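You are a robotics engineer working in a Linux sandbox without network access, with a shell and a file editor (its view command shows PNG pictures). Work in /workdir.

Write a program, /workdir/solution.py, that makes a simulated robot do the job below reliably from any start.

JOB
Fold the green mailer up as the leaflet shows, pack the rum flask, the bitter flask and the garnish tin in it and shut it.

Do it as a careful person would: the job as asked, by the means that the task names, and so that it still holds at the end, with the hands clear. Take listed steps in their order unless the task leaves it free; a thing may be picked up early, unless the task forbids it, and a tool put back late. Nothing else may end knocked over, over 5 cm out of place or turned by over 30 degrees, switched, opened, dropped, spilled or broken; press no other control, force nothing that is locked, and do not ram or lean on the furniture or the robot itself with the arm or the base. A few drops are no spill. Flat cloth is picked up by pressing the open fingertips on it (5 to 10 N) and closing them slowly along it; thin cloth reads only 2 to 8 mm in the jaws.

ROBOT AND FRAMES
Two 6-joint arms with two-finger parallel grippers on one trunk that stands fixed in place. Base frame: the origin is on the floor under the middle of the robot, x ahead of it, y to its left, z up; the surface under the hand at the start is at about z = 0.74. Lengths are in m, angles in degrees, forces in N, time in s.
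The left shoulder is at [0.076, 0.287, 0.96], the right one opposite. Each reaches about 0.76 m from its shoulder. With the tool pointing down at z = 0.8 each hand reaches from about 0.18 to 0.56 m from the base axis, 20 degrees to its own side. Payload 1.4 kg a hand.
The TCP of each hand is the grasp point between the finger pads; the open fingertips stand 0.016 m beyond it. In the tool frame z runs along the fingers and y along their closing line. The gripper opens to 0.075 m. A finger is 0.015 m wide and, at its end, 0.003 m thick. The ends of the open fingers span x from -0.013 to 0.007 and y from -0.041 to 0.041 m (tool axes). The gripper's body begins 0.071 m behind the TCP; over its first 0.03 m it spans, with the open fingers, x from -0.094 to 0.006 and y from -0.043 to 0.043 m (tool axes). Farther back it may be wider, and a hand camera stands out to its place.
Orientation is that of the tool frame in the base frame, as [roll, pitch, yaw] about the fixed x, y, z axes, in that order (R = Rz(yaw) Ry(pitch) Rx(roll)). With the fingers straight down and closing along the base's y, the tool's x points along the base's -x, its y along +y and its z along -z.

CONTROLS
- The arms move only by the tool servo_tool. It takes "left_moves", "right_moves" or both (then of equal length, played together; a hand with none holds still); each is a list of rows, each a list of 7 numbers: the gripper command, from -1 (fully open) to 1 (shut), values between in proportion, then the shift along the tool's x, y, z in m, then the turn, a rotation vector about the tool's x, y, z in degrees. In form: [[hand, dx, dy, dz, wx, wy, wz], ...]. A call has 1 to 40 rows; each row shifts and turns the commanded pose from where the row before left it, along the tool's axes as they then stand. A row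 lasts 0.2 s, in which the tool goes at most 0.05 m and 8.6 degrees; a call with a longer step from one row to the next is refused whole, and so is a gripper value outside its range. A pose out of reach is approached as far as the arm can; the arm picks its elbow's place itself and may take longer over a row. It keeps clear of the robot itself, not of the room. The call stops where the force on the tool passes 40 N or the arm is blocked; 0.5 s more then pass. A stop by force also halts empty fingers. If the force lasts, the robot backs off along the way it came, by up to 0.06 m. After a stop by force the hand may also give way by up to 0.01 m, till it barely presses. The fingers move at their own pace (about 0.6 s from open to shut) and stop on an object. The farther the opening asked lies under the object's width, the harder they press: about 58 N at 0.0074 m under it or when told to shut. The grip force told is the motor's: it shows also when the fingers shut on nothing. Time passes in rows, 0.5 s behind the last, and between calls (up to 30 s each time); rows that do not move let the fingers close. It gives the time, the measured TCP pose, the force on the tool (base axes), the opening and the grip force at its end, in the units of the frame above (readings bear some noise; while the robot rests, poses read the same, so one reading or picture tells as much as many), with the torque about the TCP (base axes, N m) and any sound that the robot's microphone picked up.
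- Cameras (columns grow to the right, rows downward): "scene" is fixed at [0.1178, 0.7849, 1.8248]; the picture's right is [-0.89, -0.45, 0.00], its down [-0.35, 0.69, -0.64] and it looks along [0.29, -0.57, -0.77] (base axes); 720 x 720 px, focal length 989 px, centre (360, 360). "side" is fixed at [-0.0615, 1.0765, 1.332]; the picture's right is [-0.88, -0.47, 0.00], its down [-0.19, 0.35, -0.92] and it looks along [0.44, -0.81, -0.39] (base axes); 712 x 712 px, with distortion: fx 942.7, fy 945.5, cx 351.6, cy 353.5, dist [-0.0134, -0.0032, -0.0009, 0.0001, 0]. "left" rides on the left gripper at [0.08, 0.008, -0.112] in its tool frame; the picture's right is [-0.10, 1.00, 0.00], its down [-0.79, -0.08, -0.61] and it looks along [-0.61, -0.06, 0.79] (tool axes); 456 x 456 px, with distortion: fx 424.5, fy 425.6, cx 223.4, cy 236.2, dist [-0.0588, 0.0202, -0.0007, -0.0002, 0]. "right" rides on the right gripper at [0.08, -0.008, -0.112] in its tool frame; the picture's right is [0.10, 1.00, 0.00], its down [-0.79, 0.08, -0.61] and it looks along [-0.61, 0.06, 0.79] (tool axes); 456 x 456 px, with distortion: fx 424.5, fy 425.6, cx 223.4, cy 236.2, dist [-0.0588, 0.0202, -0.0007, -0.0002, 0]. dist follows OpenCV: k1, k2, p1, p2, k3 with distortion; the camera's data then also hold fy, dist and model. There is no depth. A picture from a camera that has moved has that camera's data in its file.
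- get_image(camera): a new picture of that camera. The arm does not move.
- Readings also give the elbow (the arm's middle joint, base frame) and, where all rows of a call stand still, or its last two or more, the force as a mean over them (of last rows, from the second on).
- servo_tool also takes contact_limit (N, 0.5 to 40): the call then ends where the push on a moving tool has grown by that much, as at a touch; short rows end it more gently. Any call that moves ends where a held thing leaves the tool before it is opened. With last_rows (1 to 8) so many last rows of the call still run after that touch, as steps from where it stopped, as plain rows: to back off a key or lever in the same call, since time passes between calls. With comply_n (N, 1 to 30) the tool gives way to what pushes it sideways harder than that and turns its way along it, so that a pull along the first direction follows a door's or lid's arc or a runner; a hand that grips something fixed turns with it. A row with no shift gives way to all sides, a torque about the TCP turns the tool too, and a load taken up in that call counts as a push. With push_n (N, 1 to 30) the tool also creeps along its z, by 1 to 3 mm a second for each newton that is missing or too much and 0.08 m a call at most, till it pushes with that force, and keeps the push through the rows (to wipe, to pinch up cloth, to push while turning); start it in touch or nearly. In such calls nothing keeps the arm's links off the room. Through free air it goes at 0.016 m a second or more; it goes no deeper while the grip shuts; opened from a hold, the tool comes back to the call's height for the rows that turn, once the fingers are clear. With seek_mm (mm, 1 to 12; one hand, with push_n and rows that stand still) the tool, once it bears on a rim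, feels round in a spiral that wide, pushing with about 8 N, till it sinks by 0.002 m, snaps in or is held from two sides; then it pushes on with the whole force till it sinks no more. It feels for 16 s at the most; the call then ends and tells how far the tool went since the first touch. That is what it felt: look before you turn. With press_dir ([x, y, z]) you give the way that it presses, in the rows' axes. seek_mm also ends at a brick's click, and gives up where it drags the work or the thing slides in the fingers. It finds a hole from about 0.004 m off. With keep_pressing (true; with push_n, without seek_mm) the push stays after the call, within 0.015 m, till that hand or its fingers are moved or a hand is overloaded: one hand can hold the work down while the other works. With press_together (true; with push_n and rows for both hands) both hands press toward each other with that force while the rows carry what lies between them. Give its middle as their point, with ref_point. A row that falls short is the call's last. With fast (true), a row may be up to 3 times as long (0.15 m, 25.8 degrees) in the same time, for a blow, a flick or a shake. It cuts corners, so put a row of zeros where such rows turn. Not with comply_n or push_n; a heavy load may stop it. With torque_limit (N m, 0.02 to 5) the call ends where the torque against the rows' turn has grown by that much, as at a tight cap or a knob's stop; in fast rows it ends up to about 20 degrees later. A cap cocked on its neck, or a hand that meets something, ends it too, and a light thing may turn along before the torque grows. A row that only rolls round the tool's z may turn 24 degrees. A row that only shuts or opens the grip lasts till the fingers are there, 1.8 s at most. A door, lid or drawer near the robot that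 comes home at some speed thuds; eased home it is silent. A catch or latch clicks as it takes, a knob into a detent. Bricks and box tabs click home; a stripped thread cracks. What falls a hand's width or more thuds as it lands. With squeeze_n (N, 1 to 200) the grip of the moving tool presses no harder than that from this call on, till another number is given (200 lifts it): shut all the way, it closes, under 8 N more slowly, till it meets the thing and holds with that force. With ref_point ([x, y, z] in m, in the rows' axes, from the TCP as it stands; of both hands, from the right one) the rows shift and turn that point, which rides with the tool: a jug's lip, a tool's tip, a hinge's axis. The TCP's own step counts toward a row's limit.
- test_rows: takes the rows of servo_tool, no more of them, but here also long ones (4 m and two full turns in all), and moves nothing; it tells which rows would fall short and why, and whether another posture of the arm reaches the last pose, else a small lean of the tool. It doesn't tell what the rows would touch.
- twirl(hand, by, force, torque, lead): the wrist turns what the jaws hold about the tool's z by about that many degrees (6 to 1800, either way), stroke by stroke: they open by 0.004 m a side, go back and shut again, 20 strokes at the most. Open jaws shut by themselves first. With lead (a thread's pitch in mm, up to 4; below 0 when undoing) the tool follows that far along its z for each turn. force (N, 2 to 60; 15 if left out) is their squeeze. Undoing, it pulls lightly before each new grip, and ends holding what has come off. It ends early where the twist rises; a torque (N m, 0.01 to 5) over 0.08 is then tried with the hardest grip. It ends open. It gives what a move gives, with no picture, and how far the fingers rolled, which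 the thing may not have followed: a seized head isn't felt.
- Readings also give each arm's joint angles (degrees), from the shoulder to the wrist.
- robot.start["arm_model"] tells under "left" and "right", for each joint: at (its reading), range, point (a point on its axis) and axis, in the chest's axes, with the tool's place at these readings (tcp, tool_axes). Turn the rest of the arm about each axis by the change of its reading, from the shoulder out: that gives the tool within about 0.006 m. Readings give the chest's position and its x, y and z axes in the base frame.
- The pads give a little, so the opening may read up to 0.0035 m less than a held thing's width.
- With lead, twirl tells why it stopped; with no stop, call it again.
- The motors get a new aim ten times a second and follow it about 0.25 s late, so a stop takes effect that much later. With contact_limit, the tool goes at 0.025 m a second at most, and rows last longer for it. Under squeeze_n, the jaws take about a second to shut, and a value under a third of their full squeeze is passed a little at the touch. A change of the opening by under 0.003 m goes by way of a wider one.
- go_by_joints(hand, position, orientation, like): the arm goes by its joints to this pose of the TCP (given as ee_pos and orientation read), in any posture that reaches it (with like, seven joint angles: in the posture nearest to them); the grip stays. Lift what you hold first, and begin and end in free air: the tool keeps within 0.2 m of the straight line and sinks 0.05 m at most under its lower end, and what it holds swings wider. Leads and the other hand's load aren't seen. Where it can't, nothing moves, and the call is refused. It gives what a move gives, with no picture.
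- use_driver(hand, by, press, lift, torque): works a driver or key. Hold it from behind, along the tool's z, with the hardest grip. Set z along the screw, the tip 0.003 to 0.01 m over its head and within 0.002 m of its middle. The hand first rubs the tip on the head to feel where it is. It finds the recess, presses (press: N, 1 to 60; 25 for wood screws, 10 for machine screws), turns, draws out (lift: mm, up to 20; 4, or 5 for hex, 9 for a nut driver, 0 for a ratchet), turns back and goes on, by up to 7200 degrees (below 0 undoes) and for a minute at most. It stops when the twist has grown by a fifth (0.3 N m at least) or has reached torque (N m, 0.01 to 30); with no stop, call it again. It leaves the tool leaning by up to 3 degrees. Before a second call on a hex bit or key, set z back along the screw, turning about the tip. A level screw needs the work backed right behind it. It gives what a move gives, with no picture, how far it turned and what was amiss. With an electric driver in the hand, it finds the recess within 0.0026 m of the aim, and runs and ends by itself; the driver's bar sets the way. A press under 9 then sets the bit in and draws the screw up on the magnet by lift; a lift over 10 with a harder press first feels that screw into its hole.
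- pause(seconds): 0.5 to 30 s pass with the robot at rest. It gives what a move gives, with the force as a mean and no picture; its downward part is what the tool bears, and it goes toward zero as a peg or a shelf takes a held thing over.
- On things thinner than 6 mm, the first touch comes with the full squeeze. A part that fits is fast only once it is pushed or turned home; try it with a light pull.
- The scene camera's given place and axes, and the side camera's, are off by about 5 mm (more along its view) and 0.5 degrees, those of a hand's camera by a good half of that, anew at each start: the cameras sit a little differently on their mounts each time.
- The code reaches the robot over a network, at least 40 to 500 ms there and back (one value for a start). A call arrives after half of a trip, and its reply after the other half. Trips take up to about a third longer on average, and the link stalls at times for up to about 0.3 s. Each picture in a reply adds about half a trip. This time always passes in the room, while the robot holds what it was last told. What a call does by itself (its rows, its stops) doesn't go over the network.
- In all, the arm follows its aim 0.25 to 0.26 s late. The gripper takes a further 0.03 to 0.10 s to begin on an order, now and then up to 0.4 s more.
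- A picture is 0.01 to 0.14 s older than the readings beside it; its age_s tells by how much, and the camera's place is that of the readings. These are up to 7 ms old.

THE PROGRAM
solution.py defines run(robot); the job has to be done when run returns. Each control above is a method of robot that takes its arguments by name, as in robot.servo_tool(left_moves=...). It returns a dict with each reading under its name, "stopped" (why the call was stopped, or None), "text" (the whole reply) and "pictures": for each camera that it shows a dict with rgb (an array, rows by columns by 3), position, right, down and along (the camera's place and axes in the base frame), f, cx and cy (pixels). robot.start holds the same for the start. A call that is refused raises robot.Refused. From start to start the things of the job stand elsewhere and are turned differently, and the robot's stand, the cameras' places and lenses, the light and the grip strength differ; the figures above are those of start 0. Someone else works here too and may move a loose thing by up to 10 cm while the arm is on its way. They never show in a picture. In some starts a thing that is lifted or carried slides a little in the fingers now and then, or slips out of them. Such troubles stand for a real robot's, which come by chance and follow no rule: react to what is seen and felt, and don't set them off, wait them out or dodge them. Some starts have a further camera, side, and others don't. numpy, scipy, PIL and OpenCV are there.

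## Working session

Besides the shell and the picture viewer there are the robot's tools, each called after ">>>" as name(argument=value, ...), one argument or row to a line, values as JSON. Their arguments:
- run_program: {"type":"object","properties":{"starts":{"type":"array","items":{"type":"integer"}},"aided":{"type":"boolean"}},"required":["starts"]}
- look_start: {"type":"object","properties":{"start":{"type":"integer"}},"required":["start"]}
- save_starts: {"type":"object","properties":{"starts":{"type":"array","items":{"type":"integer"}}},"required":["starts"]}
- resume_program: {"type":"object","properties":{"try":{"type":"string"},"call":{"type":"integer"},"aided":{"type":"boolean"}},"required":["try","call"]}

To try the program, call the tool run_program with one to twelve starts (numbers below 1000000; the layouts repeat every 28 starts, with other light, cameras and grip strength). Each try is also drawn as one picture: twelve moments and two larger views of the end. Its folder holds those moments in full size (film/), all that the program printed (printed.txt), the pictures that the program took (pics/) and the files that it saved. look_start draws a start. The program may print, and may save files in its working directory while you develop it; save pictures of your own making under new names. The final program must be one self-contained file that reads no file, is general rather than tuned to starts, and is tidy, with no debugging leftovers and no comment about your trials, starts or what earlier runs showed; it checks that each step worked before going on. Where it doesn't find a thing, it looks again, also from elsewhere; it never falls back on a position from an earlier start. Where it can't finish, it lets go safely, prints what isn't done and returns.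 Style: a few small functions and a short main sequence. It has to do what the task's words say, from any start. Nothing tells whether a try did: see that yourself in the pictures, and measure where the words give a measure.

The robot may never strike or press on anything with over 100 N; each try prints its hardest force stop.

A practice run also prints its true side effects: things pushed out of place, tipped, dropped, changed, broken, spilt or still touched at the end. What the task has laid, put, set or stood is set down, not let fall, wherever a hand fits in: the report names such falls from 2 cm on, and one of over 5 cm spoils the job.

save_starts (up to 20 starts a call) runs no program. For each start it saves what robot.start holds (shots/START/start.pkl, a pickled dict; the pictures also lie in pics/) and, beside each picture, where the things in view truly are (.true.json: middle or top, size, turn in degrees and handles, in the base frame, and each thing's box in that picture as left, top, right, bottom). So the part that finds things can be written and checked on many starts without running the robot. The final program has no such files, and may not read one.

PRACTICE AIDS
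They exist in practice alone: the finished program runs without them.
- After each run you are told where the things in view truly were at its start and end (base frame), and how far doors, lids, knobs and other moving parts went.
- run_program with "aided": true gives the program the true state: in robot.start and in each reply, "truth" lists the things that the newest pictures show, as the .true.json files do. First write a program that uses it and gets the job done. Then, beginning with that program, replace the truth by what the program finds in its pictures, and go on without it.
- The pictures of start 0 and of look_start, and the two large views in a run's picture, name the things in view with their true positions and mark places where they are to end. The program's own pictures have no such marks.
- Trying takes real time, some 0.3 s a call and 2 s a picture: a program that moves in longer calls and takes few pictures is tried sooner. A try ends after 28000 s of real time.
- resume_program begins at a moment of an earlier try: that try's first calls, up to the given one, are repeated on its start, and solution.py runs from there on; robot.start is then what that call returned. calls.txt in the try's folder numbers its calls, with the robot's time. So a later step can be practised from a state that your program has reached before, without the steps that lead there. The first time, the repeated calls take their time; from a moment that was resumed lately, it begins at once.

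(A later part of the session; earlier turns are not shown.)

```bash
cd /workdir; cat dev/core.py dev/main.py
```

```text
import re
from collections import namedtuple
from contextlib import suppress
from itertools import product
import numpy as np
from model import *
TIP = np.array([0.002, 0, 0.016])
OTHER = {"left": "right", "right": "left"}
FINGER = np.array([(x, y, z) for z, xs, ys in ((18, (-7, 8), (-1, 6)), (-46, (-91, 8), (-1, 23)), (-66, (-91, 8), (-1, 23)))
                   for x in xs for y in ys])
HAND_PARTS = [((-96, 9), (-62, 62), (-62, -80)), ((-78, -10), (-34, 34), (-75, -200)), ((-14, 100), (-24, 24), (-102, -138))]
LINKS = {1: ((-45, 45), (-50, 50), (-40, 300)), 2: ((-45, 285), (-50, 50), (-40, 100)), 3: ((-35, 95), (-42, 42), (-110, 35))}


def hand_parts(T, width):
    """The corners of convex pieces that enclose a hand at T."""
    pieces = [(FINGER + Y * width / 2) * (1, s, 1) for s in (1, -1)] + [list(product(*box)) for box in HAND_PARTS]
    return [apply(T, np.array(corners) / 1000) for corners in pieces]


def arm_parts(hand, T, width):
    links = chain(hand, joints(hand, T))
    return hand_parts(T, width) + [apply(links[i], np.array(list(product(*box))) / 1000) for i, box in LINKS.items()]


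def lowest(T):
    return np.vstack(hand_parts(T, 40))[:, 2].min()


def clearance(T, points):
    """Millimetres between the hand at T and the nearest of the points."""
    hull = np.sort(HAND_PARTS + [((-10, 8), (-45, 45), (-20, 18)), ((-91, 8), (-60, 60), (-66, -20))])
    p = apply(inv(T), points)[:, None] * 1000
    return norm(np.maximum(np.maximum(hull[..., 0] - p, p - hull[..., 1]), 0), axis=2).min()


def room(hand, *spots):
    """The least that is left to a joint's limit (degrees), to the trunk or to the table (mm) at these spots."""
    body = np.vstack([part for spot in spots for part in hand_parts(spot.pose, 0)[2:]])
    return min(1000 * np.maximum(body[:, 0] - 0.16, body[:, 2] - 0.853).min(), 1000 * (body[:, 2].min() - TABLE),
               *(margin(hand, spot.pose) for spot in spots))


def attitude(right, back, camera):
    """A hand that points down with its camera toward that bearing, then leans to the box's right and back."""
    return rot(X, -back) @ rot(Y, right) @ rot(Z, camera) @ np.diag([1.0, -1, -1])


Spot = namedtuple("Spot", "pose width load", defaults=(np.zeros(6),))
STIFFNESS = np.array([260, 320, 260, 23, 14, 12.0])


def hand_at(B, tip, angles, width=0.0, finger=None, push=(0, 0, 0)):
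    """The hand with its fingertips, or the one toward `finger`, at tip (mm, box frame B), pushing so many N."""
    R = attitude(*angles)
    side = 0 if finger is None else np.sign(R[:, 1] @ finger)
    arm = R @ (TIP + Y * side * width / 2000)
    load = np.r_[B[:3, :3] @ push, B[:3, :3] @ np.cross(arm, push)]
    return Spot(B @ frame(np.asarray(tip) / 1000 - arm, R), width, load)


def on_panel(name, folds, x, y, under=0.0):
    """Where the flat blank's point (x, y) lies at these folds; `under` mm off the middle, to its underside."""
    return apply(panel_frames(folds)[name], (x, y, -under))


def eased(hand, T, slack=2.0):
    """Pose T, tilted about the fingertips by as little as it takes to bring it within the arm's reach."""
    tip = apply(T, TIP)
    turns = [frame(tip, rot(k * a, 1.5)) @ frame(-tip) for a in (X, Y, Z) for k in (1, -1)]
    for _ in range(25):
        if margin(hand, T) >= slack:
            break
        T = max((turn @ T for turn in turns), key=lambda U: margin(hand, U))
    return T


class Trouble(Exception):
    """A step cannot be done."""


class Bump(Trouble):
    """A move ended early: the hand met something or lost what it held."""


class Arms:
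    """Both arms: keeps the commanded poses and corrects them by the measured errors of the arms' roots and joints."""

    def __init__(self, robot):
        self.robot, self.last, self.clicks = robot, robot.start, 0
        self.root, self.offsets = {h: np.eye(4) for h in SIDE}, {h: np.zeros(6) for h in SIDE}
        self.aim = {h: self.reading(h) for h in SIDE}
        self.spot = {h: Spot(self.aim[h], 0) for h in SIDE}
        self.grip = {h: min(75.0, self.width(h)) if self.last[h + "_finger_force"] < 5 else 0.0 for h in SIDE}

    def reading(self, hand):
        R = Rotation.from_euler("xyz", self.last[hand + "_orientation"], degrees=True).as_matrix()
        return frame(self.last[hand + "_ee_pos"], R)

    def width(self, hand):
        return self.last[hand + "_gripper_width"] * 1000

    def to_aim(self, hand, T, load=np.zeros(6)):
        T = eased(hand, inv(self.root[hand]) @ T)
        if margin(hand, T) < 0:
            raise Trouble("the %s arm cannot reach %s" % (hand, T[:3, 3].round(2)))
        q = joints(hand, T)
        give = np.degrees(jacobian(hand, q, T[:3, 3]).T @ load / STIFFNESS)
        return eased(hand, forward(hand, q - self.offsets[hand] - flex(hand, q) + give), 0.5)

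    def from_aim(self, hand, T):
        q = joints(hand, T)
        return self.root[hand] @ forward(hand, q + self.offsets[hand] + flex(hand, q))

    def pose(self, hand):
        return self.from_aim(hand, self.reading(hand))

    def tip(self, hand, B):
        return apply(np.linalg.inv(B) @ self.pose(hand), TIP) * 1000

    def rows_to(self, hand, spot, step, turn):
        """The rows of a straight move to the spot: at most step mm and turn degrees each, less where the arm would sway."""
        T, R = self.to_aim(hand, spot.pose, spot.load), self.aim[hand][:3, :3]
        d, w = T[:3, 3] - self.aim[hand][:3, 3], turn_of(R.T @ T[:3, :3])
        bent, more = sorted(joints(hand, U)[2] for U in (T, self.aim[hand]))
        n, rows = 1 + int(max(norm(d) * 1000 / step, norm(w) / turn, (more - bent) * (58 - bent) / 55)), []
        for opening in np.linspace(self.grip[hand], spot.width, n + 1)[1:]:
            rows.append([float(v) for v in (np.clip(1 - opening / 37.5, -1, 1), *(R.T @ d / n), *(w / n))])
            R = R @ Rotation.from_rotvec(w / n, degrees=True).as_matrix()
        self.aim[hand], self.grip[hand], self.spot[hand] = T, spot.width, spot
        return rows

    def take_stock(self, *hands):
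        """Sets the commanded poses, which are unknown after a move that fell short, to where the hands are."""
        for hand in hands:
            self.aim[hand], told = self.reading(hand), self.last
            with suppress(self.robot.Refused):
                self.last = self.robot.go_by_joints(hand=hand, position=told[hand + "_ee_pos"],
                                                    orientation=told[hand + "_orientation"], like=told[hand + "_joint angles"])

    def go(self, hand, *spots, step=30, turn=8.0, settle=0, **options):
        """Takes the hand through the spots and rests for `settle` rows. Card may slide in fingers that are not shut."""
        shut, other = self.grip[hand] == 0 and not any(spot.width for spot in spots), OTHER[hand]
        rows = [(k, row) for k, spot in enumerate(spots) for row in self.rows_to(hand, spot, step, turn)]
        rows += [(len(spots) - 1, rows[-1][1][:1] + [0.0] * 6)] * settle
        goal, short = self.aim[hand], False
        for i in range(0, len(rows), 40):
            self.last = self.robot.servo_tool(**{hand + "_moves": [row for _, row in rows[i:i + 40]]}, **options)
            self.clicks += self.last["text"].count("click")
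            short, stopped = short or "short by" in self.last["text"], self.last["stopped"]
            if stopped:
                self.take_stock(*SIDE)
                if shut or "left the tool" not in stopped:
                    raise Bump(stopped)
                if self.spot[other].load.any():
                    self.go(other, self.spot[other], step=8)
                number = re.search(r"row (\d+)", stopped)
                k = rows[min(i + int(number[1]) - 1, len(rows) - 1) if number else i][0]
                self.grip[hand] = spots[k].width
                return self.go(hand, *spots[k:], step=step, turn=turn, settle=settle, **options)
        if short:
            self.take_stock(hand)
            if norm(gap(goal, self.aim[hand])[3:]) > 10:
                raise Bump("an arm fell short of its aim")

    def jaws(self, hand, width, rows=3, **options):
        self.go(hand, self.spot[hand]._replace(width=width), settle=rows, **options)
from pack import *

JOBS = [("measure the arms against the flat mailer", calibrate), ("find the goods", locate, GOODS),
        ("crease the front wall", ratchet, "front"), ("crease the tuck flap", ratchet, "flap"),
        ("raise the back wall", raise_back), ("stand the back wall up", overbend_back)]
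for side in (1, -1):
    JOBS += [("fold the %sback ear in" % NAME[side], fold_ear, side, "back"),
             ("fold the %sfront ear in" % NAME[side], fold_ear, side, "front"),
             ("straighten the back wall", stand_back, side), ("roll the %swall" % NAME[side], roll_side, side)]
JOBS += [("pack the goods", pack), ("fold the right wing", fold_wing, 1), ("fold the left wing", fold_wing, -1),
         ("fold the tuck flap", crease_flap), ("shut the lid", shut)]


def get_clear(A):
    """Lets go of everything and draws both hands back from the work."""
    A.hold = None
    for hand in SIDE:
        here = Spot(A.pose(hand), min(75, A.width(hand) + 20))
        with suppress(Trouble):
            A.go(hand, here, settle=3, squeeze_n=200)
            A.go(hand, backed(here, 50), raised(backed(here, 50), 40), step=15)


def persist(A, job, step, *args):
    """Repeats a step till it reports success; after a mishap the hands first get clear."""
    for _ in range(5):
        try:
            if step(A, *args):
                return
        except Bump as bump:
            print("While trying to %s: %s." % (job, bump))
            get_clear(A)
            park(A, *SIDE)
            A.look(*[name for name in ("front", "back", "lid", "flap") if A.folds[name]])
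    raise Trouble("could not " + job)


def run(robot):
    A, jobs = Bench(robot), list(JOBS)
    try:
        while jobs:
            persist(A, *jobs[0])
            del jobs[0]
    except (Trouble, robot.Refused) as trouble:
        get_clear(A)
        print("Stopped: %s. Not done: %s." % (trouble, "; ".join(job[0] for job in jobs)))
    else:
        print("The mailer is folded, packed and shut.")
```

```bash
cd /workdir; cat dev/fold.py
```

```text
from hold import *

CREASES = {"front": (frame((0, -0.0565, 0)), 62.9, 23), "flap": (frame((0, 0.2292, 0), rot(Z, 180)), 56.6, 19)}
SWEEP = {0: (-35, 50, 180), 30: (-30, 45, 180), 45: (-30, 45, 180), 75: (-15, 28, 180), 100: (-10, 25, 180)}
LID = {50: (68, -15, -90, 16), 70: (68, 10, -65, 12), 90: (60, 15, -60, 9), 110: (45, 15, -60, 5), 160: (45, 15, -60, 2)}
LID_FOOT = {76: (74, 20, -85, 9), 85: (75, 33, -63, 7), 95: (70, 25, -60, 7), 110: (55, 18, -60, 6), 125: LID[110], 160: LID[160]}
EARS = {"back": {0: (50, 5, -83), 30: (50, 3, -95), 60: (50, -22, -116), 70: (50, -38, -124), 90: (36, -54, -124),
                 120: (33, -54, -122), 150: (12, -55, -113), 165: (10, -59, -125)},
        "front": {0: (22, -30, -135), 60: (22, -38, -135), 90: (40, -33, -128), 120: (50, -32, -125), 150: (52, -15, -98),
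                  165: (46, -5, -95)}}
ROLL = ((118, 44, 30, 0), (125, 44, 30, 62), (150, 46, 30, 66), (178, 52, 30, 70), (200, 58, 24, 69), (225, 62, 16, 55),
        (240, 61, 10, 42), (250, 60, 5, 30))
WINGS = {1: {0: (58, -22, -33), 30: (62, -30, -45), 45: (62, -32, -48), 70: (55, -50, -60), 145: (55, -50, -60), 170: (55, -65, -60)},
         -1: {0: (-55, 10, -195), 30: (-70, -5, -165), 60: (-70, -20, -150), 105: (-65, -20, -165), 125: (-55, -27, -178),
              145: (-40, -40, -170), 165: (-30, -50, -170)}}


def ratchet(A, name):
    """Creases a flat panel: one finger pins beside its crease while the other levers its edge up."""
    crease, length, enough = CREASES[name]
    if name == "flap":
        bring(A, BACK_PLACE)

    def astride(hold, z, lean, width=75, push=0):
        return hand_at(A.B @ crease, (hold.x, 6.5, z), (hold.side, lean, hold.camera), width, Y, (0, push / 5, -push))
    hold = max(HOLDS, key=lambda hold: comfort(hold, astride(hold, 0, -3), astride(hold, 0, 38, 60), astride(hold, 60, 0)))
    hand, tight = hold.hand, length - 18
    park(A, OTHER[hand])
    A.travel(hand, astride(hold, 60, 0))
    confirm(A, name)
    for lean in (-5, -3) * 4:
        if A.folds[name] > enough:
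            break
        A.go(hand, astride(hold, 10, -2))
        A.go(hand, astride(hold, 0, -2), step=5, settle=1)
        A.go(hand, astride(hold, CARD, lean, 75, 14), step=8, settle=1)
        A.go(hand, *[closed(astride(hold, CARD, lean, length + 7, 14), w) for w in np.linspace(72, length - 5, 6)], settle=2, squeeze_n=10)
        width = A.width(hand)
        A.go(hand, *[closed(astride(hold, CARD, a, width, 18), tight) for a in (12, 25, 38)], settle=2)
        A.go(hand, closed(astride(hold, CARD, 35, width, 10), 75), settle=2)
        A.go(hand, astride(hold, 15, 10), astride(hold, 30, 0), settle=1)
        A.folds[name] += 7
        A.look(name)
    A.go(hand, astride(hold, 90, 0))
    return A.folds[name] > enough - 3


def raise_back(A):
    """The right hand pins the base while the left one, hooked under the flap, folds the back wall over."""
    def base(z, push):
        return hand_at(A.B, (0, 0, z), (-20, -40, 185), push=-Z * push)

    def behind(a, y=None, under=-4):
        y = y or np.interp(a, (0, 8), (294.5 - 0.95 * np.clip(A.folds["flap"], 16, 24), 272))
        return hand_at(A.B, on_panel("lid", {"back": a}, -30, y, under), between(SWEEP, a))
    bring(A, BACK_PLACE)
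    A.travel("left", shifted(behind(0), A.B, (0, 35, 60)))
    A.travel("right", base(70, 0))
    confirm(A, "flap")
    pin(A, "right", base)
    A.go("left", shifted(behind(0), A.B, (0, 35, 0)))
    A.go("left", behind(0), step=10, settle=1)
    A.go("left", *[behind(a) for a in (8, 16, 24, 32, 40, 50, 60, 70, 80, 90, 103)], step=20, settle=2)
    A.folds.update(back=41)  #D
    A.go("left", *[behind(a) for a in (85, 70, 55, 40)], behind(40, 218, 6))
    A.go("left", *[behind(a, 228 - a / 4, 3) for a in (55, 70, 85, 100, 112, 122)], step=20, settle=5)
    A.go("left", *[behind(a, 222, 3) for a in (100, 85, 70, 55)], behind(50, 250, 3), settle=1)
    A.folds.update(back=58, flap=5)
    unpin(A, "right")
    A.look("flap")
    top = on_panel("flap", A.folds, -30, 286)
    A.go("left", hand_at(A.B, top + (0, 35, -20), (-25, 15, 180)), hand_at(A.B, top + (0, 20, 25), (-30, 0, 180)))
    park(A, "right")
    A.go("left", hand_at(A.B, top + (0, -120, 25), (-30, 0, 180), 75))
    A.look("flap", "front")
    return A.folds["back"] > 48


def behind_lid(A, s, a, x=100, y=182, push=0, keys=LID):
    """The fingertips behind the point (x, y) of the lid or its wing, with the back wall at angle a."""
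    *angles, under = between(keys, a) if s > 0 else (18, 5, -180, 7)
    lid = A.folds["lid"] - np.clip(A.folds["lid"], -3, 3)
    return at(A.B, s, on_panel("lid", {"back": a, "lid": lid}, x, y, under), angles, push=push)


def reach_behind_lid(A, s, a):
    outside = shifted(behind_lid(A, s, a), A.B, (65 * s, 0, 0))
    A.travel(HAND[s], backed(outside, 40))
    A.go(HAND[s], outside, behind_lid(A, s, a), step=20)


def overbend_back(A):
    """Presses the back wall far forward for a while, so that it stays upright by itself."""
    def outer_wall(z, push):
        return at(A.B, -1, (155, 10, z), (33, -5, -90), push=push)
    release(A)
    bring(A, side_place(A, 1))
    park(A, *SIDE)
    confirm(A, "flap", "front")
    A.travel("left", shifted(outer_wall(60, 0), A.B, (-15, 0, 0)))
    pin(A, "left", outer_wall)
    reach_behind_lid(A, 1, min(A.folds["back"], 75) - 3)
    A.go("right", *[behind_lid(A, 1, a) for a in (70, 85, 100, 115, 126, 134, 115, 95, 78, 73)], step=15)
    A.folds["back"] = 76
    A.go("right", behind_lid(A, 1, 73, 105, 126, keys=LID_FOOT), step=12)
    A.go("right", *[behind_lid(A, 1, a, 72, 126, keys=LID_FOOT) for a in (74, 85, 95, 110, 125, 136)], step=12)
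    A.go("right", *[behind_lid(A, 1, a, 72, 126, push) for a, push in ((143, 6), (150, 13), (154, 22))], step=6, settle=5)
    A.robot.pause(seconds=12)
    A.folds.update({"back": 86, "left back ear": -30, "right back ear": -30})
    A.go("right", *[behind_lid(A, 1, a, 72, 126) for a in (150, 140, 125, 110, 95, 80, 75)], step=15)
    A.go("right", shifted(A.spot["right"], A.B, (110, 5, 10)))
    unpin(A, "left")
    park(A, *SIDE)
    A.look("flap", "front", "left back ear", "right back ear")
    return A.folds["back"] > 75


def fold_ear(A, s, wall):
    """Sweeps an ear inward and well past square, so that it springs back to about a right angle."""
    hand, ear, outward = HAND[s], NAME[s] + wall + " ear", 1 if wall == "back" else -1

    def behind(a, off=0):
        tip = on_panel(ear, {wall: A.folds[wall], ear: a}, s * np.interp(a, (40, 90), (131, 137)), outward * 83, 4 + off)
        return hand_at(A.B, tip, mirrored(s, between(EARS[wall], a)))
    if A.folds["back"] < 68 and not overbend_back(A):
        return False
    steady(A, side_place(A, s), -s, 10)
    first = min(A.folds[ear], 0) - 4
    outside = shifted(behind(first, 10), A.B, (20 * s, 5 + 5 * outward, 0))
    A.travel(hand, raised(outside, 60))
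    A.go(hand, outside, behind(first, 10), step=20)
    A.go(hand, *[behind(a) for a in (first / 2, 0, 20, 40, 60, 70, 80, 90, 105, 120, 135, 150, 166)], step=10, settle=8)
    A.folds[ear] = 90
    A.go(hand, *[behind(a) for a in (150, 135, 120, 100, 90, 80, 70)], behind(68, 4), step=15)
    A.go(hand, shifted(A.spot[hand], A.B, (25 * s, 0, 60)))
    park(A, hand)
    A.look(ear)
    return A.folds[ear] > 60 and A.folds["back"] > 68


def stand_back(A, s):
    """Nudges the back wall upright again, which draws its ear down to the base."""
    hand = HAND[s]
    steady(A, side_place(A, s), -s, 10)
    reach_behind_lid(A, s, min(A.folds["back"], 84) - 6)
    A.go(hand, behind_lid(A, s, 89), step=6, settle=2)
    A.folds["back"] = 87
    A.go(hand, behind_lid(A, s, 78), step=10)
    A.go(hand, shifted(A.spot[hand], A.B, (85 * s, 0, 0)))
    park(A, hand)
    A.look()
    return A.folds["back"] > 82


def under_wall(A, s, a):
    """The fingertips under the end of the outer wall of side s, as it stands at that angle."""
    return at(A.B, s, on_panel("right outer", {"right outer": a}, 206, min(a / 3 - 20, -10)), (55 - a / 4, -15 - a * 0.15, -90))


def lift_side(A, s):
    """Tips the mailer to get a finger under an outer wall, farther off the goods if need be, and creases that wall."""
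    hand, holder, outer = HAND[s], HAND[-s], NAME[s] + "outer"
    beside = lambda x, z, lean=55: at(A.B, s, (x, -20, z), (lean, -15, -90))
    steady(A, side_place(A, s), -s, 10)
    aside = 1000 * max(0, min(goods_edge(A, A.B[0, 3] + 0.08) + 0.355, 0.335) - A.B[1, 3]) * (s > 0)
    slide(A, -aside)
    held, (edge, deg) = A.spot[holder], (230, 6) if s > 0 else (100, 7)
    A.travel(hand, beside(250, 70, 50))
    A.go(hand, beside(243, 12))
    A.go(holder, Spot(held.pose, 0), Spot(A.B @ about((-s * edge, 0, 0), Y, -s * deg) @ inv(A.B) @ held.pose, 0), step=8, settle=1)
    A.go(hand, beside(208, 10), step=15)
    A.go(holder, Spot(held.pose, 0), held, step=8, settle=1)
    A.folds.update({outer: 48, NAME[s] + "top": 5, NAME[s] + "inner": 4})
    A.go(hand, *[under_wall(A, s, a) for a in (12, 20, 30, 45, 60, 75, 90, 100, 80, 60, 45, 30)], step=15)
    A.go(hand, shifted(under_wall(A, s, 28), A.B, X * s * (45 + aside)))
    slide(A, aside)
    A.look(outer, NAME[s] + "top")
    return A.folds[outer] > 32


def roll_side(A, s):
    """Stands an outer wall up, rolls its top and inner wall over the ears and latches them."""
    hand, walls = HAND[s], [NAME[s] + part for part in ("outer", "top", "inner")]

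    def finger(a, r, lean, width):
        return at(A.B, s, (95 + r * np.cos(np.radians(a)), -8, 66 + r * np.sin(np.radians(a))), (lean, -30, -90), width, -X)
    if not lift_side(A, s):
        return False
    A.folds.update(dict.fromkeys(walls, 90))
    A.go(hand, *[under_wall(A, s, a) for a in (28, 45, 60, 75, 90, 100)], step=15)
    for pair in zip(ROLL[::2], ROLL[1::2]):
        A.go(hand, *[finger(*key) for key in pair], step=8, settle=2)
    clicked = latch(A, s)
    park(A, hand)
    A.look(*walls)
    return clicked and A.folds[walls[0]] > 75


def latch(A, s):
    """Squeezes the double wall, drags it down and presses on its top; tells whether its tabs clicked."""
    hand, clicks = HAND[s], A.clicks
    astride = lambda z: at(A.B, s, (95, -7, z), (0, -30, -90))
    for _ in range(2):
        A.go(hand, astride(17), step=4, settle=4, squeeze_n=200)
        A.jaws(hand, 0, squeeze_n=7)
        A.go(hand, astride(8), step=2, settle=2)
        ridge = s * A.tip(hand, A.B)[0] - 2
        A.jaws(hand, 30)
    on_top = lambda z, push=0: at(A.B, s, (ridge, -6, z), (0, -33, -135), push=push)
    A.go(hand, backed(A.spot[hand], 85), squeeze_n=200)
    A.go(hand, on_top(85), settle=2)
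    A.go(hand, on_top(69), step=5, settle=1)
    A.go(hand, on_top(66, 12), step=8, settle=2)
    A.go(hand, on_top(90))
    A.go(hand, shifted(A.spot[hand], A.B, (70 * s, -10, 10)))
    return A.clicks > clicks


def astride_flap(A, s, x, lean, a, out=0, width=0, bent=0):
    """The hand of side s astride the tuck flap at angle a, `out` mm from a hold on it, and tilted forward by `bent`."""
    folds, (sine, _, cosine) = {**A.folds, "flap": a}, rot(Y, lean) @ Z
    tip = on_panel("flap", folds, x + out * sine, 251 + out * cosine)
    return at(A.B, s, tip, (lean, 90 - folds["back"] - folds["lid"] - a - bent, 0), width)


def take_flap(A, s, x, lean):
    """Pinches the tuck flap with the hand of side s, which also keeps the lid where it stands."""
    release(A)
    bring(A, LAST_PLACE)
    park(A, *SIDE)
    confirm(A, "flap")
    hand, a = HAND[s], A.folds["flap"]
    bent = max(0, 30 - a) * (s > 0)
    near_flap = lambda out: astride_flap(A, s, x, lean, a, out, 56, bent)
    A.travel(hand, shifted(near_flap(62), A.B, (40 * s, -20, 0)))
    A.go(hand, near_flap(55), near_flap(0), step=15, settle=1)
    A.go(hand, astride_flap(A, s, x, lean, a + bent), step=3, settle=4, squeeze_n=200)
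    if not 1.2 < A.width(hand) < 5:
        raise Bump("the tuck flap is not between the fingers")
    A.folds["flap"] += bent


def leave_flap(A, hand):
    A.jaws(hand, 56)
    A.go(hand, raised(backed(A.spot[hand], 50), 15))
    park(A, hand)


def fold_wing(A, s):
    """Sweeps a wing of the lid inward and well past square, while the other hand holds the lid."""
    hand, wing = HAND[s], NAME[s] + "wing"

    def behind(a, off=0):
        return hand_at(A.B, on_panel(wing, {**A.folds, wing: a}, s * 128, 178, 4 + off), between(WINGS[s], a))
    take_flap(A, -s, 45, 45)
    outside = shifted(behind(-10, 8), A.B, (45 * s, 0, 0))
    A.travel(hand, shifted(outside, A.B, (20 * s, -40, 20)))
    A.go(hand, outside, behind(-10, 8), step=20)
    A.go(hand, *[behind(a) for a in (*range(0, 151, 15), 162, 172)], step=10, settle=4)
    A.folds[wing] = 92
    A.go(hand, *[behind(a) for a in (150, 130, 110, 90, 75)], step=15)
    A.go(hand, shifted(A.spot[hand], A.B, (50 * s, -10, 10)))
    park(A, hand)
    leave_flap(A, HAND[-s])
    A.look(wing, "flap")
    return A.folds[wing] > 78


def crease_flap(A):
    """Holds the tuck flap folded forward for a while."""
    take_flap(A, -1, 0, 15)
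    A.go("left", *[astride_flap(A, -1, 0, 15, a) for a in np.linspace(A.folds["flap"], 95, 9)], turn=5, settle=1)
    A.robot.pause(seconds=6)
    A.folds["flap"] = 52
    A.go("left", *[astride_flap(A, -1, 0, 15, a) for a in (80, 65, 52)])
    leave_flap(A, "left")
    A.look("flap")
    return A.folds["flap"] > 38


def shut(A):
    """Leads the lid down by its flap, steers the flap in behind the front wall and presses the lid home."""
    def on_flap(ajar, flap, push=0, y=37, most=20, off=0):
        lean = min(ajar - np.degrees(np.arcsin(y * np.sin(np.radians(flap)) / 56)), most)
        tip = on_panel("flap", {"back": 90, "lid": 90 - ajar, "flap": flap}, 0, 229.2 + y, 1.5 + off)
        return hand_at(A.B, tip, (0, lean, 180), 58, -Y, (0, 0.4 * push, -push))

    def on_lid(ajar, y, off=0, push=0):
        return hand_at(A.B, on_panel("lid", {"back": 90, "lid": 90 - ajar}, 0, 119.5 + y, 2 + off), (0, 0, 180), 72, Y, -Z * push)
    park(A, "right")
    confirm(A, "flap")
    first = lambda off: on_flap(180 - A.folds["back"] - A.folds["lid"], A.folds["flap"], 0, 44, -15, off)
    A.travel("left", shifted(first(35), A.B, (-90, -20, 0)))
    A.go("left", first(30), first(3), step=15)
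    A.folds.update(back=90, lid=90, flap=90)
    A.go("left", on_flap(75, 64, 2, 43, -5), on_flap(65, 76, 3, 40, 8), step=8)
    for way in (((56, 90, 4), (53, 105, 6), (50, 120, 8)), ((42, 122, 8), (34, 122, 8)), ((27, 120, 7), (22, 117, 6), (18, 114, 6))):
        A.go("left", *[on_flap(*key) for key in way], step=6, turn=4, settle=1)
    A.go("left", on_lid(17, 45, 0, 8), step=4, turn=4, settle=1)
    A.go("left", on_lid(8, 47, 0, 12), step=4, settle=2)
    A.go("left", on_lid(8, 47, 10), on_lid(8, 88, 14), step=12, settle=1)
    A.go("left", *[on_lid(ajar, 88, 0, 4) for ajar in (8, 4, 0)], on_lid(0, 88, 0, 6), step=6, settle=2)
    A.robot.pause(seconds=8)
    A.go("left", on_lid(0, 88, 25), on_lid(0, 88, 60), step=12)
    park(A, "left")
    A.look("front")
    return A.folds["lid"] > 80
```

```bash
cd /workdir; cat dev/hold.py dev/pack.py
```

```text
from eyes import *

BACK_PLACE = frame((0.42, 0.21, TABLE))
LAST_PLACE = frame((0.38, 0.16, TABLE), rot(Z, -60))
HAND, NAME = {-1: "left", 1: "right"}, {-1: "left ", 1: "right "}
Hold = namedtuple("Hold", "hand x side camera")
HOLDS = [Hold(hand, x, lean * np.cos(np.radians(camera)), camera)
         for hand, x, lean, camera in product(SIDE, (-35, 35), range(-20, 31, 10), (180, 0))]


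def goods_edge(A, x):
    """How far to the left the goods reach on the near side of x."""
    outline = corners(((-23, 23), (-44, 0, 44), (0,)))
    return max([-1] + [p[1] for name, I in A.goods.items() for p in apply(middle(name, I), outline) if p[0] < x])


def side_place(A, s):
    """Where side s is worked on: as near to that side's arm as the goods leave room for the flat walls."""
    place = (0.4, np.clip(goods_edge(A, 0.56) + 0.29, 0.21, 0.255)) if s > 0 else (0.41, 0.16)
    return frame((*place, TABLE), rot(Z, -90))


def mirrored(s, angles):
    """Hand angles given for the box's right side, for side s."""
    right, back, camera = angles
    return (right, back, camera) if s > 0 else (-right, back, -180 - camera)


def at(B, s, tip, angles, width=0.0, finger=None, push=0):
    """hand_at for side s (1: right, -1: left), given as for the right side, pushing down so many N."""
    m = np.array([s, 1, 1])
    return hand_at(B, m * tip, mirrored(s, angles), width, None if finger is None else m * finger, -Z * push)


def backed(spot, mm):
    """The hand drawn back along its fingers."""
    return Spot(spot.pose @ frame(-Z * mm / 1000), spot.width)


def shifted(spot, B, mm):
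    return Spot(frame(B[:3, :3] @ mm / 1000) @ spot.pose, spot.width)


def raised(spot, mm):
    return shifted(spot, np.eye(4), Z * mm)


def closed(spot, width=0):
    return spot._replace(width=width)


def between(keys, t):
    """The row of keys {t: values} at t."""
    ts = sorted(keys)
    return np.array([np.interp(t, ts, column) for column in np.array([keys[k] for k in ts], float).T])


def about(point, axis, deg):
    p = np.asarray(point) / 1000
    return frame(p, rot(axis, deg)) @ frame(-p)


def comfort(hold, *spots):
    return min(10, room(hold.hand, *spots)) - abs(hold.side) / 10 - 3 * (hold.hand == "right")


def confirm(A, *loose):
    """Looks again before a hand goes in; a mailer that lies elsewhere now calls for a new approach."""
    before = A.B
    A.look(*loose)
    if not near(before, A.B):
        raise Bump("the mailer has moved")


def near(B, goal, mm=12):
    return (abs(gap(B, goal)) < (4, 4, 4, mm, mm, mm)).all()


def nip(B, hold, fold, depth, spare=0, push=0):
    """The hand astride the front wall at that fold: its edge on the outer finger, the inner fingertip on its face."""
    width = (depth * np.cos(np.radians(fold)) + CARD) / np.sin(np.radians(fold))
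    edge = on_panel("front", {"front": fold}, hold.x, -119.4, CARD / 2)
    return hand_at(B, edge - (0, spare / 2, depth), (hold.side, 0, hold.camera), min(75, width + spare), -Y, -Z * push)


def bite(fold):
    return min(26, 63 * np.sin(np.radians(fold)) - 4)


def upright(B, hold, depth=22, push=0):
    tip = on_panel("front", {"front": 88}, hold.x, depth - 119.4)
    return hand_at(B, tip, (hold.side, -2, hold.camera), push=-Z * push)


def pinch(A, hold, force):
    """Takes the creased front wall between the fingers, stands it up and presses the base on the table with it."""
    hand, fold = hold.hand, A.folds["front"]
    A.travel(hand, raised(nip(A.B, hold, fold, bite(fold), 22), 55))
    confirm(A, "front")
    fold = min(A.folds["front"], 88)
    astride = lambda a, spare, push=0: nip(A.B, hold, a, bite(fold), spare, push)
    A.go(hand, raised(astride(fold, 22), 30))
    A.go(hand, astride(fold, 22), step=12, settle=1)
    A.go(hand, *[astride(fold, spare) for spare in (15, 8, 2)], settle=1, squeeze_n=24)
    if fold < 56:
        A.go(hand, *[astride(a, -1, 8) for a in np.arange(fold, 58, 2)], step=4)
    way = [astride(a, -1, 8) for a in np.arange(max(fold, 60), 85, 4)]
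    A.go(hand, *way, closed(astride(88, -1, 8)), step=4, settle=4, squeeze_n=200)
    if not 1.2 < A.width(hand) < 5:
        raise Bump("the front wall is not between the fingers")
    A.hold, A.folds["front"] = hold, 88
    for _ in range(4):
        z = A.tip(hand, A.B)[2]
        A.go(hand, upright(A.B, hold, 64.3 - z, 14), step=8, settle=1)
        if A.tip(hand, A.B)[2] > z - 3:
            break
    A.go(hand, upright(A.B, hold, 64.3 - z, force), step=8)
    A.look()


def release(A):
    """Opens any hand that holds the front wall, giving way as the wall springs back."""
    if not A.hold:
        return
    x, _, z = A.tip(A.hold.hand, A.B)
    hold, depth, rest = A.hold._replace(x=x), max(8, 64 - z), 85 if A.folds["right outer"] > 45 else 48
    way = [nip(A.B, hold, a, depth, 1) for a in np.arange(88, rest, -8)]
    A.go(hold.hand, *way, nip(A.B, hold, rest, depth, 24), step=8, settle=2)
    A.go(hold.hand, raised(A.spot[hold.hand], 65))
    A.hold, A.folds["front"] = None, rest
    A.look("front")


def route(A, goal):
    """Places that take the mailer to the goal in a bow that keeps it off the robot, the goods and the far side."""
    outline, turn = rims(np.eye(4), A.folds)[0][::4], gap(A.B, goal)[2]
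    goods = np.array([I[:2, 3] for I in A.goods.values()] + [(0, 0)])

    def trespass(way):
        points = np.vstack([apply(B, outline) for B in way])[:, :2]
        deep = np.c_[0.18 - points[:, 0], points[:, 0] - 0.68, 0.09 - norm(points[:, None] - goods, axis=2)]
        return (np.maximum(deep, 0) ** 2).sum() + 0.02 * (np.diff([B[:2, 3] for B in way], axis=0) ** 2).sum()
    return min(([frame(A.B[:3, 3] + (goal - A.B)[:3, 3] * t + np.r_[bow, 0] * np.sin(np.pi * t), rot(Z, turn * t) @ A.B[:3, :3])
                 for t in np.linspace(0, 1, 13)] for bow in product((-0.09, -0.06, -0.03, 0, 0.03, 0.06), (0, 0.04, 0.08))),
               key=trespass)


def leg(hold, way):
    """As much of the way as that hold's arm can go, with room to let go of the wall."""
    for i, B in enumerate(way):
        if room(hold.hand, upright(B, hold), nip(B, hold, 40, 22, 24), raised(upright(B, hold), 50)) < 2.5:
            return way[:i]
    return way


def bring(A, goal):
    """Slides the mailer to the goal by its front wall, with a new hold wherever an arm's reach ends."""
    recoil = 13 if A.folds["back"] < 15 else 5 * (A.folds["right outer"] < 45)
    aim = goal @ frame(-Y * recoil / 1000)
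    for slack in (12, 12, 12, 14, 16, 18, 20):
        if near(A.B, goal, slack):
            return
        if not A.hold:
            way = route(A, aim)
            hold = max(HOLDS, key=lambda hold: (len(leg(hold, way)), comfort(hold, *[upright(B, hold) for B in way[::4]])))
            park(A, OTHER[hold.hand])
            pinch(A, hold, 3)
        hand, way = A.hold.hand, leg(A.hold, route(A, aim)) or [A.B]
        park(A, OTHER[hand])
        grasp, A.B = inv(A.B) @ A.pose(hand), way[-1]
        A.go(hand, *[raised(Spot(B @ grasp, 0), 4) for B in way], Spot(A.B @ grasp, 0), step=15, turn=6, settle=1)
        release(A)
    raise Trouble("the mailer cannot be brought into reach")


def steady(A, place, s, force):
    """Has the mailer at that place, held down on the table by its front wall with the hand of side s."""
    bring(A, place)
    hold = Hold(HAND[s], 45 * s, 30 * s, 90 * s - 90)
    if A.hold != hold:
        release(A)
        park(A, *SIDE)
        pinch(A, hold, force)


def slide(A, mm):
    """Slides the held mailer to its right, and holds it down again."""
    if mm:
        hand, held = A.hold.hand, A.spot[A.hold.hand]
        goal = shifted(held, A.B, X * mm)._replace(load=held.load)
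        A.go(hand, raised(held, 4), raised(goal, 4), goal, step=12, settle=1)
        A.B = A.B @ frame(X * mm / 1000)


def pin(A, hand, spot):
    """Presses the shut fingertips on the card; spot(z, push) gives the hand's place."""
    A.go(hand, spot(14, 0))
    A.go(hand, spot(0, 0), step=5, settle=1)
    A.go(hand, spot(CARD, 20), step=8, settle=1)


def unpin(A, hand):
    A.go(hand, raised(A.spot[hand], 0), step=10)
    A.go(hand, raised(A.spot[hand], 45))
from fold import *

SHOULDER = np.array([0.06, -0.3, 0])


def grip_on(F, tip, width=0, tilt=0):
    """The right hand astride a good that lies along y of frame F, rolled by tilt and raised to make up for it."""
    tip = np.add(tip, Z * width / 2 * np.sin(np.radians(abs(tilt))))
    return hand_at(F @ about(tip, Y, tilt), tip, (0, -36, -90), width)


def best_grasp(name, I):
    """From which end and with which tilt the good at I is best taken; None where it is out of reach."""
    options = [(middle(name, I) @ frame(R=rot(Z, turn)), tilt) for turn in (0, 180) for tilt in (0, -6, 6, -12, 12)]
    rooms = [room("right", grip_on(F, (0, 4, 4), 64, tilt), grip_on(F, (0, 4, 25), 64, tilt)) for F, tilt in options]
    best = max(range(len(options)), key=lambda i: min(6, rooms[i]) - abs(options[i][1]) / 20)
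    return options[best] if rooms[best] > 1 else None


def locate(A, names):
    """Finds these goods in the scene picture or, failing that, with the right hand's camera from a few places."""
    missing = list(names)
    for place in (None, (0.3, -0.05), (0.3, -0.3), (0.42, -0.05), (0.42, -0.3), (0.2, -0.3)):
        if place:
            A.travel("right", Spot(frame((*place, 0.97), rot(Z, -100) @ attitude(0, 15, -90)), 75), settle=2)
        for view in [A.view("scene", None)] + [A.view("right", None)] * bool(place):
            for name in list(missing):
                I = spot_good(view, GOODS[name], (0.55, -0.15, BOARD), 0.38)
                if I is not None:
                    A.goods[name], A.eyes[name] = I, view.pose[:3, 3]
                    missing.remove(name)
        if not missing:
            return True
    raise Trouble("the %s is not in view" % missing[0])


def sunk(I, eye):
    """Where a good sighted from eye as if on the board would be if it lay on the table."""
    ray = I[:3, 3] + 0.02 * Z - eye
    return frame(ray * (TABLE - BOARD) / ray[2]) @ I


def look_closely(A, name):
    """The good's place as the right hand's camera sees it, on the floor at which that agrees with the first sight."""
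    view, first = A.view("right", None), A.goods[name]
    I = spot_good(view, GOODS[name], first[:3, 3], 0.05, 0.5)
    if I is not None:
        I, first = min((I, first), (sunk(I, view.pose[:3, 3]), sunk(first, A.eyes[name])), key=lambda pair: norm(gap(*pair)[3:]))
        if norm(gap(first, I)[3:]) < 20:
            return I
    raise Bump("the %s has moved" % name)


def pull(A, name):
    """Hooks the fingers behind a good that lies too far to be grasped and draws it nearer; a very far one by its end."""
    I, good = middle(name, A.goods[name]), GOODS[name]
    F = max((I @ frame(R=rot(Z, turn)) for turn in (90, -90)), key=lambda F: F[:3, 1] @ (I[:3, 3] - SHOULDER))
    G = frame(I[:3, 3], rot(Z, -np.degrees(np.arctan2(*(I[:3, 3] - SHOULDER)[:2]))))
    far = 25 + next((d for d in range(10, 160, 10) if best_grasp(name, frame(-F[:3, 1] * d / 1000) @ A.goods[name])), 60)
    end = (35 * F[:3, 0] @ I[:3, 1], 6) if good.cap else (-35 * np.sign(F[:3, 0] @ G[:3, 1]), good.width / 2)
    for x, face in ((0, good.width / 2), end):
        hook = lambda y, z, lean, camera: hand_at(frame(apply(F, (x / 1000, (face + y) / 1000, 0)), G[:3, :3]), Z * z, (0, -lean, camera))
        angles = max(product(range(30, 71, 3), (0, -180)), key=lambda a: min(3, room("right", hook(20, 7, *a))) - a[0] / 50)
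        if angles[0] <= 45:
            break
    A.travel("right", hook(8, 55, *angles))
    A.go("right", hook(20, 35, *angles), hook(20, 7, *angles), step=12, settle=4)
    A.go("right", hook(-far, 7, *angles), step=8, settle=1)
    A.go("right", hook(12 - far, 10, *angles), hook(12 - far, 80, *angles), step=20)


def fetch(A, name):
    """Picks the good up, and gives the tilt at which it is held."""
    width, (F, tilt) = GOODS[name].width, best_grasp(name, A.goods[name])
    A.travel("right", backed(grip_on(F, (0, 4, 20), 75, tilt), 70), settle=6)
    F, tilt = best_grasp(name, look_closely(A, name)) or (F, tilt)
    A.go("right", grip_on(F, (0, -10, 35), width + 22, tilt))
    A.go("right", grip_on(F, (0, 4, 4), width + 22, tilt), step=10, settle=1)
    A.go("right", closed(grip_on(F, (0, 4, 4), width, tilt)), settle=6, squeeze_n=40)
    A.go("right", grip_on(F, (0, 0, 30), 0, tilt), grip_on(F, (0, -20, 60), 0, tilt), step=20)
    if abs(A.width("right") + 1 - width) > 4:
        raise Bump("the %s is not in the hand" % name)


def stow(A, name):
    """Sets the held good down in the box: the first two along the sides, the last between them."""
    width = GOODS[name].width
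    x = (-1, 1, 0)[len(A.packed)] * (76 - width / 2)
    tilt = -15 * np.sign(x)
    over = lambda share, y, z, opening=0: closed(grip_on(A.B, (x * share, y, z), width, tilt * share ** 2), opening)
    A.travel("right", grip_on(A.B, (200, -20, 95)))
    A.go("right", over(0.5, 0, 95), over(0.85, 5, 55), over(1, 8, 22), step=25)
    A.go("right", over(1, 8, 4 + CARD), step=6, settle=1)
    if abs(A.width("right") + 1 - width) > 4:
        raise Bump("the %s has slipped from the hand" % name)
    A.jaws("right", width + 4)
    A.packed.append(name)
    del A.goods[name]
    A.go("right", over(0.9, 5, 40, width + 4), over(0.5, -5, 95, width + 7), grip_on(A.B, (200, -20, 100), width + 7))


def pack(A):
    """Packs the goods in their order, but leaves any that lie too far for a grasp till the way to them is clear."""
    release(A)
    bring(A, LAST_PLACE)
    park(A, *SIDE)
    for _ in range(8):
        left = [name for name in GOODS if name not in A.packed]
        if not left:
            return True
        locate(A, left)
        within = [name for name in left if best_grasp(name, A.goods[name])]
        if within:
            confirm(A)
            fetch(A, within[0])
            stow(A, within[0])
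        else:
            pull(A, min(left, key=lambda name: norm(A.goods[name][:3, 3] - SHOULDER)))
        park(A, "right")
    return False
```

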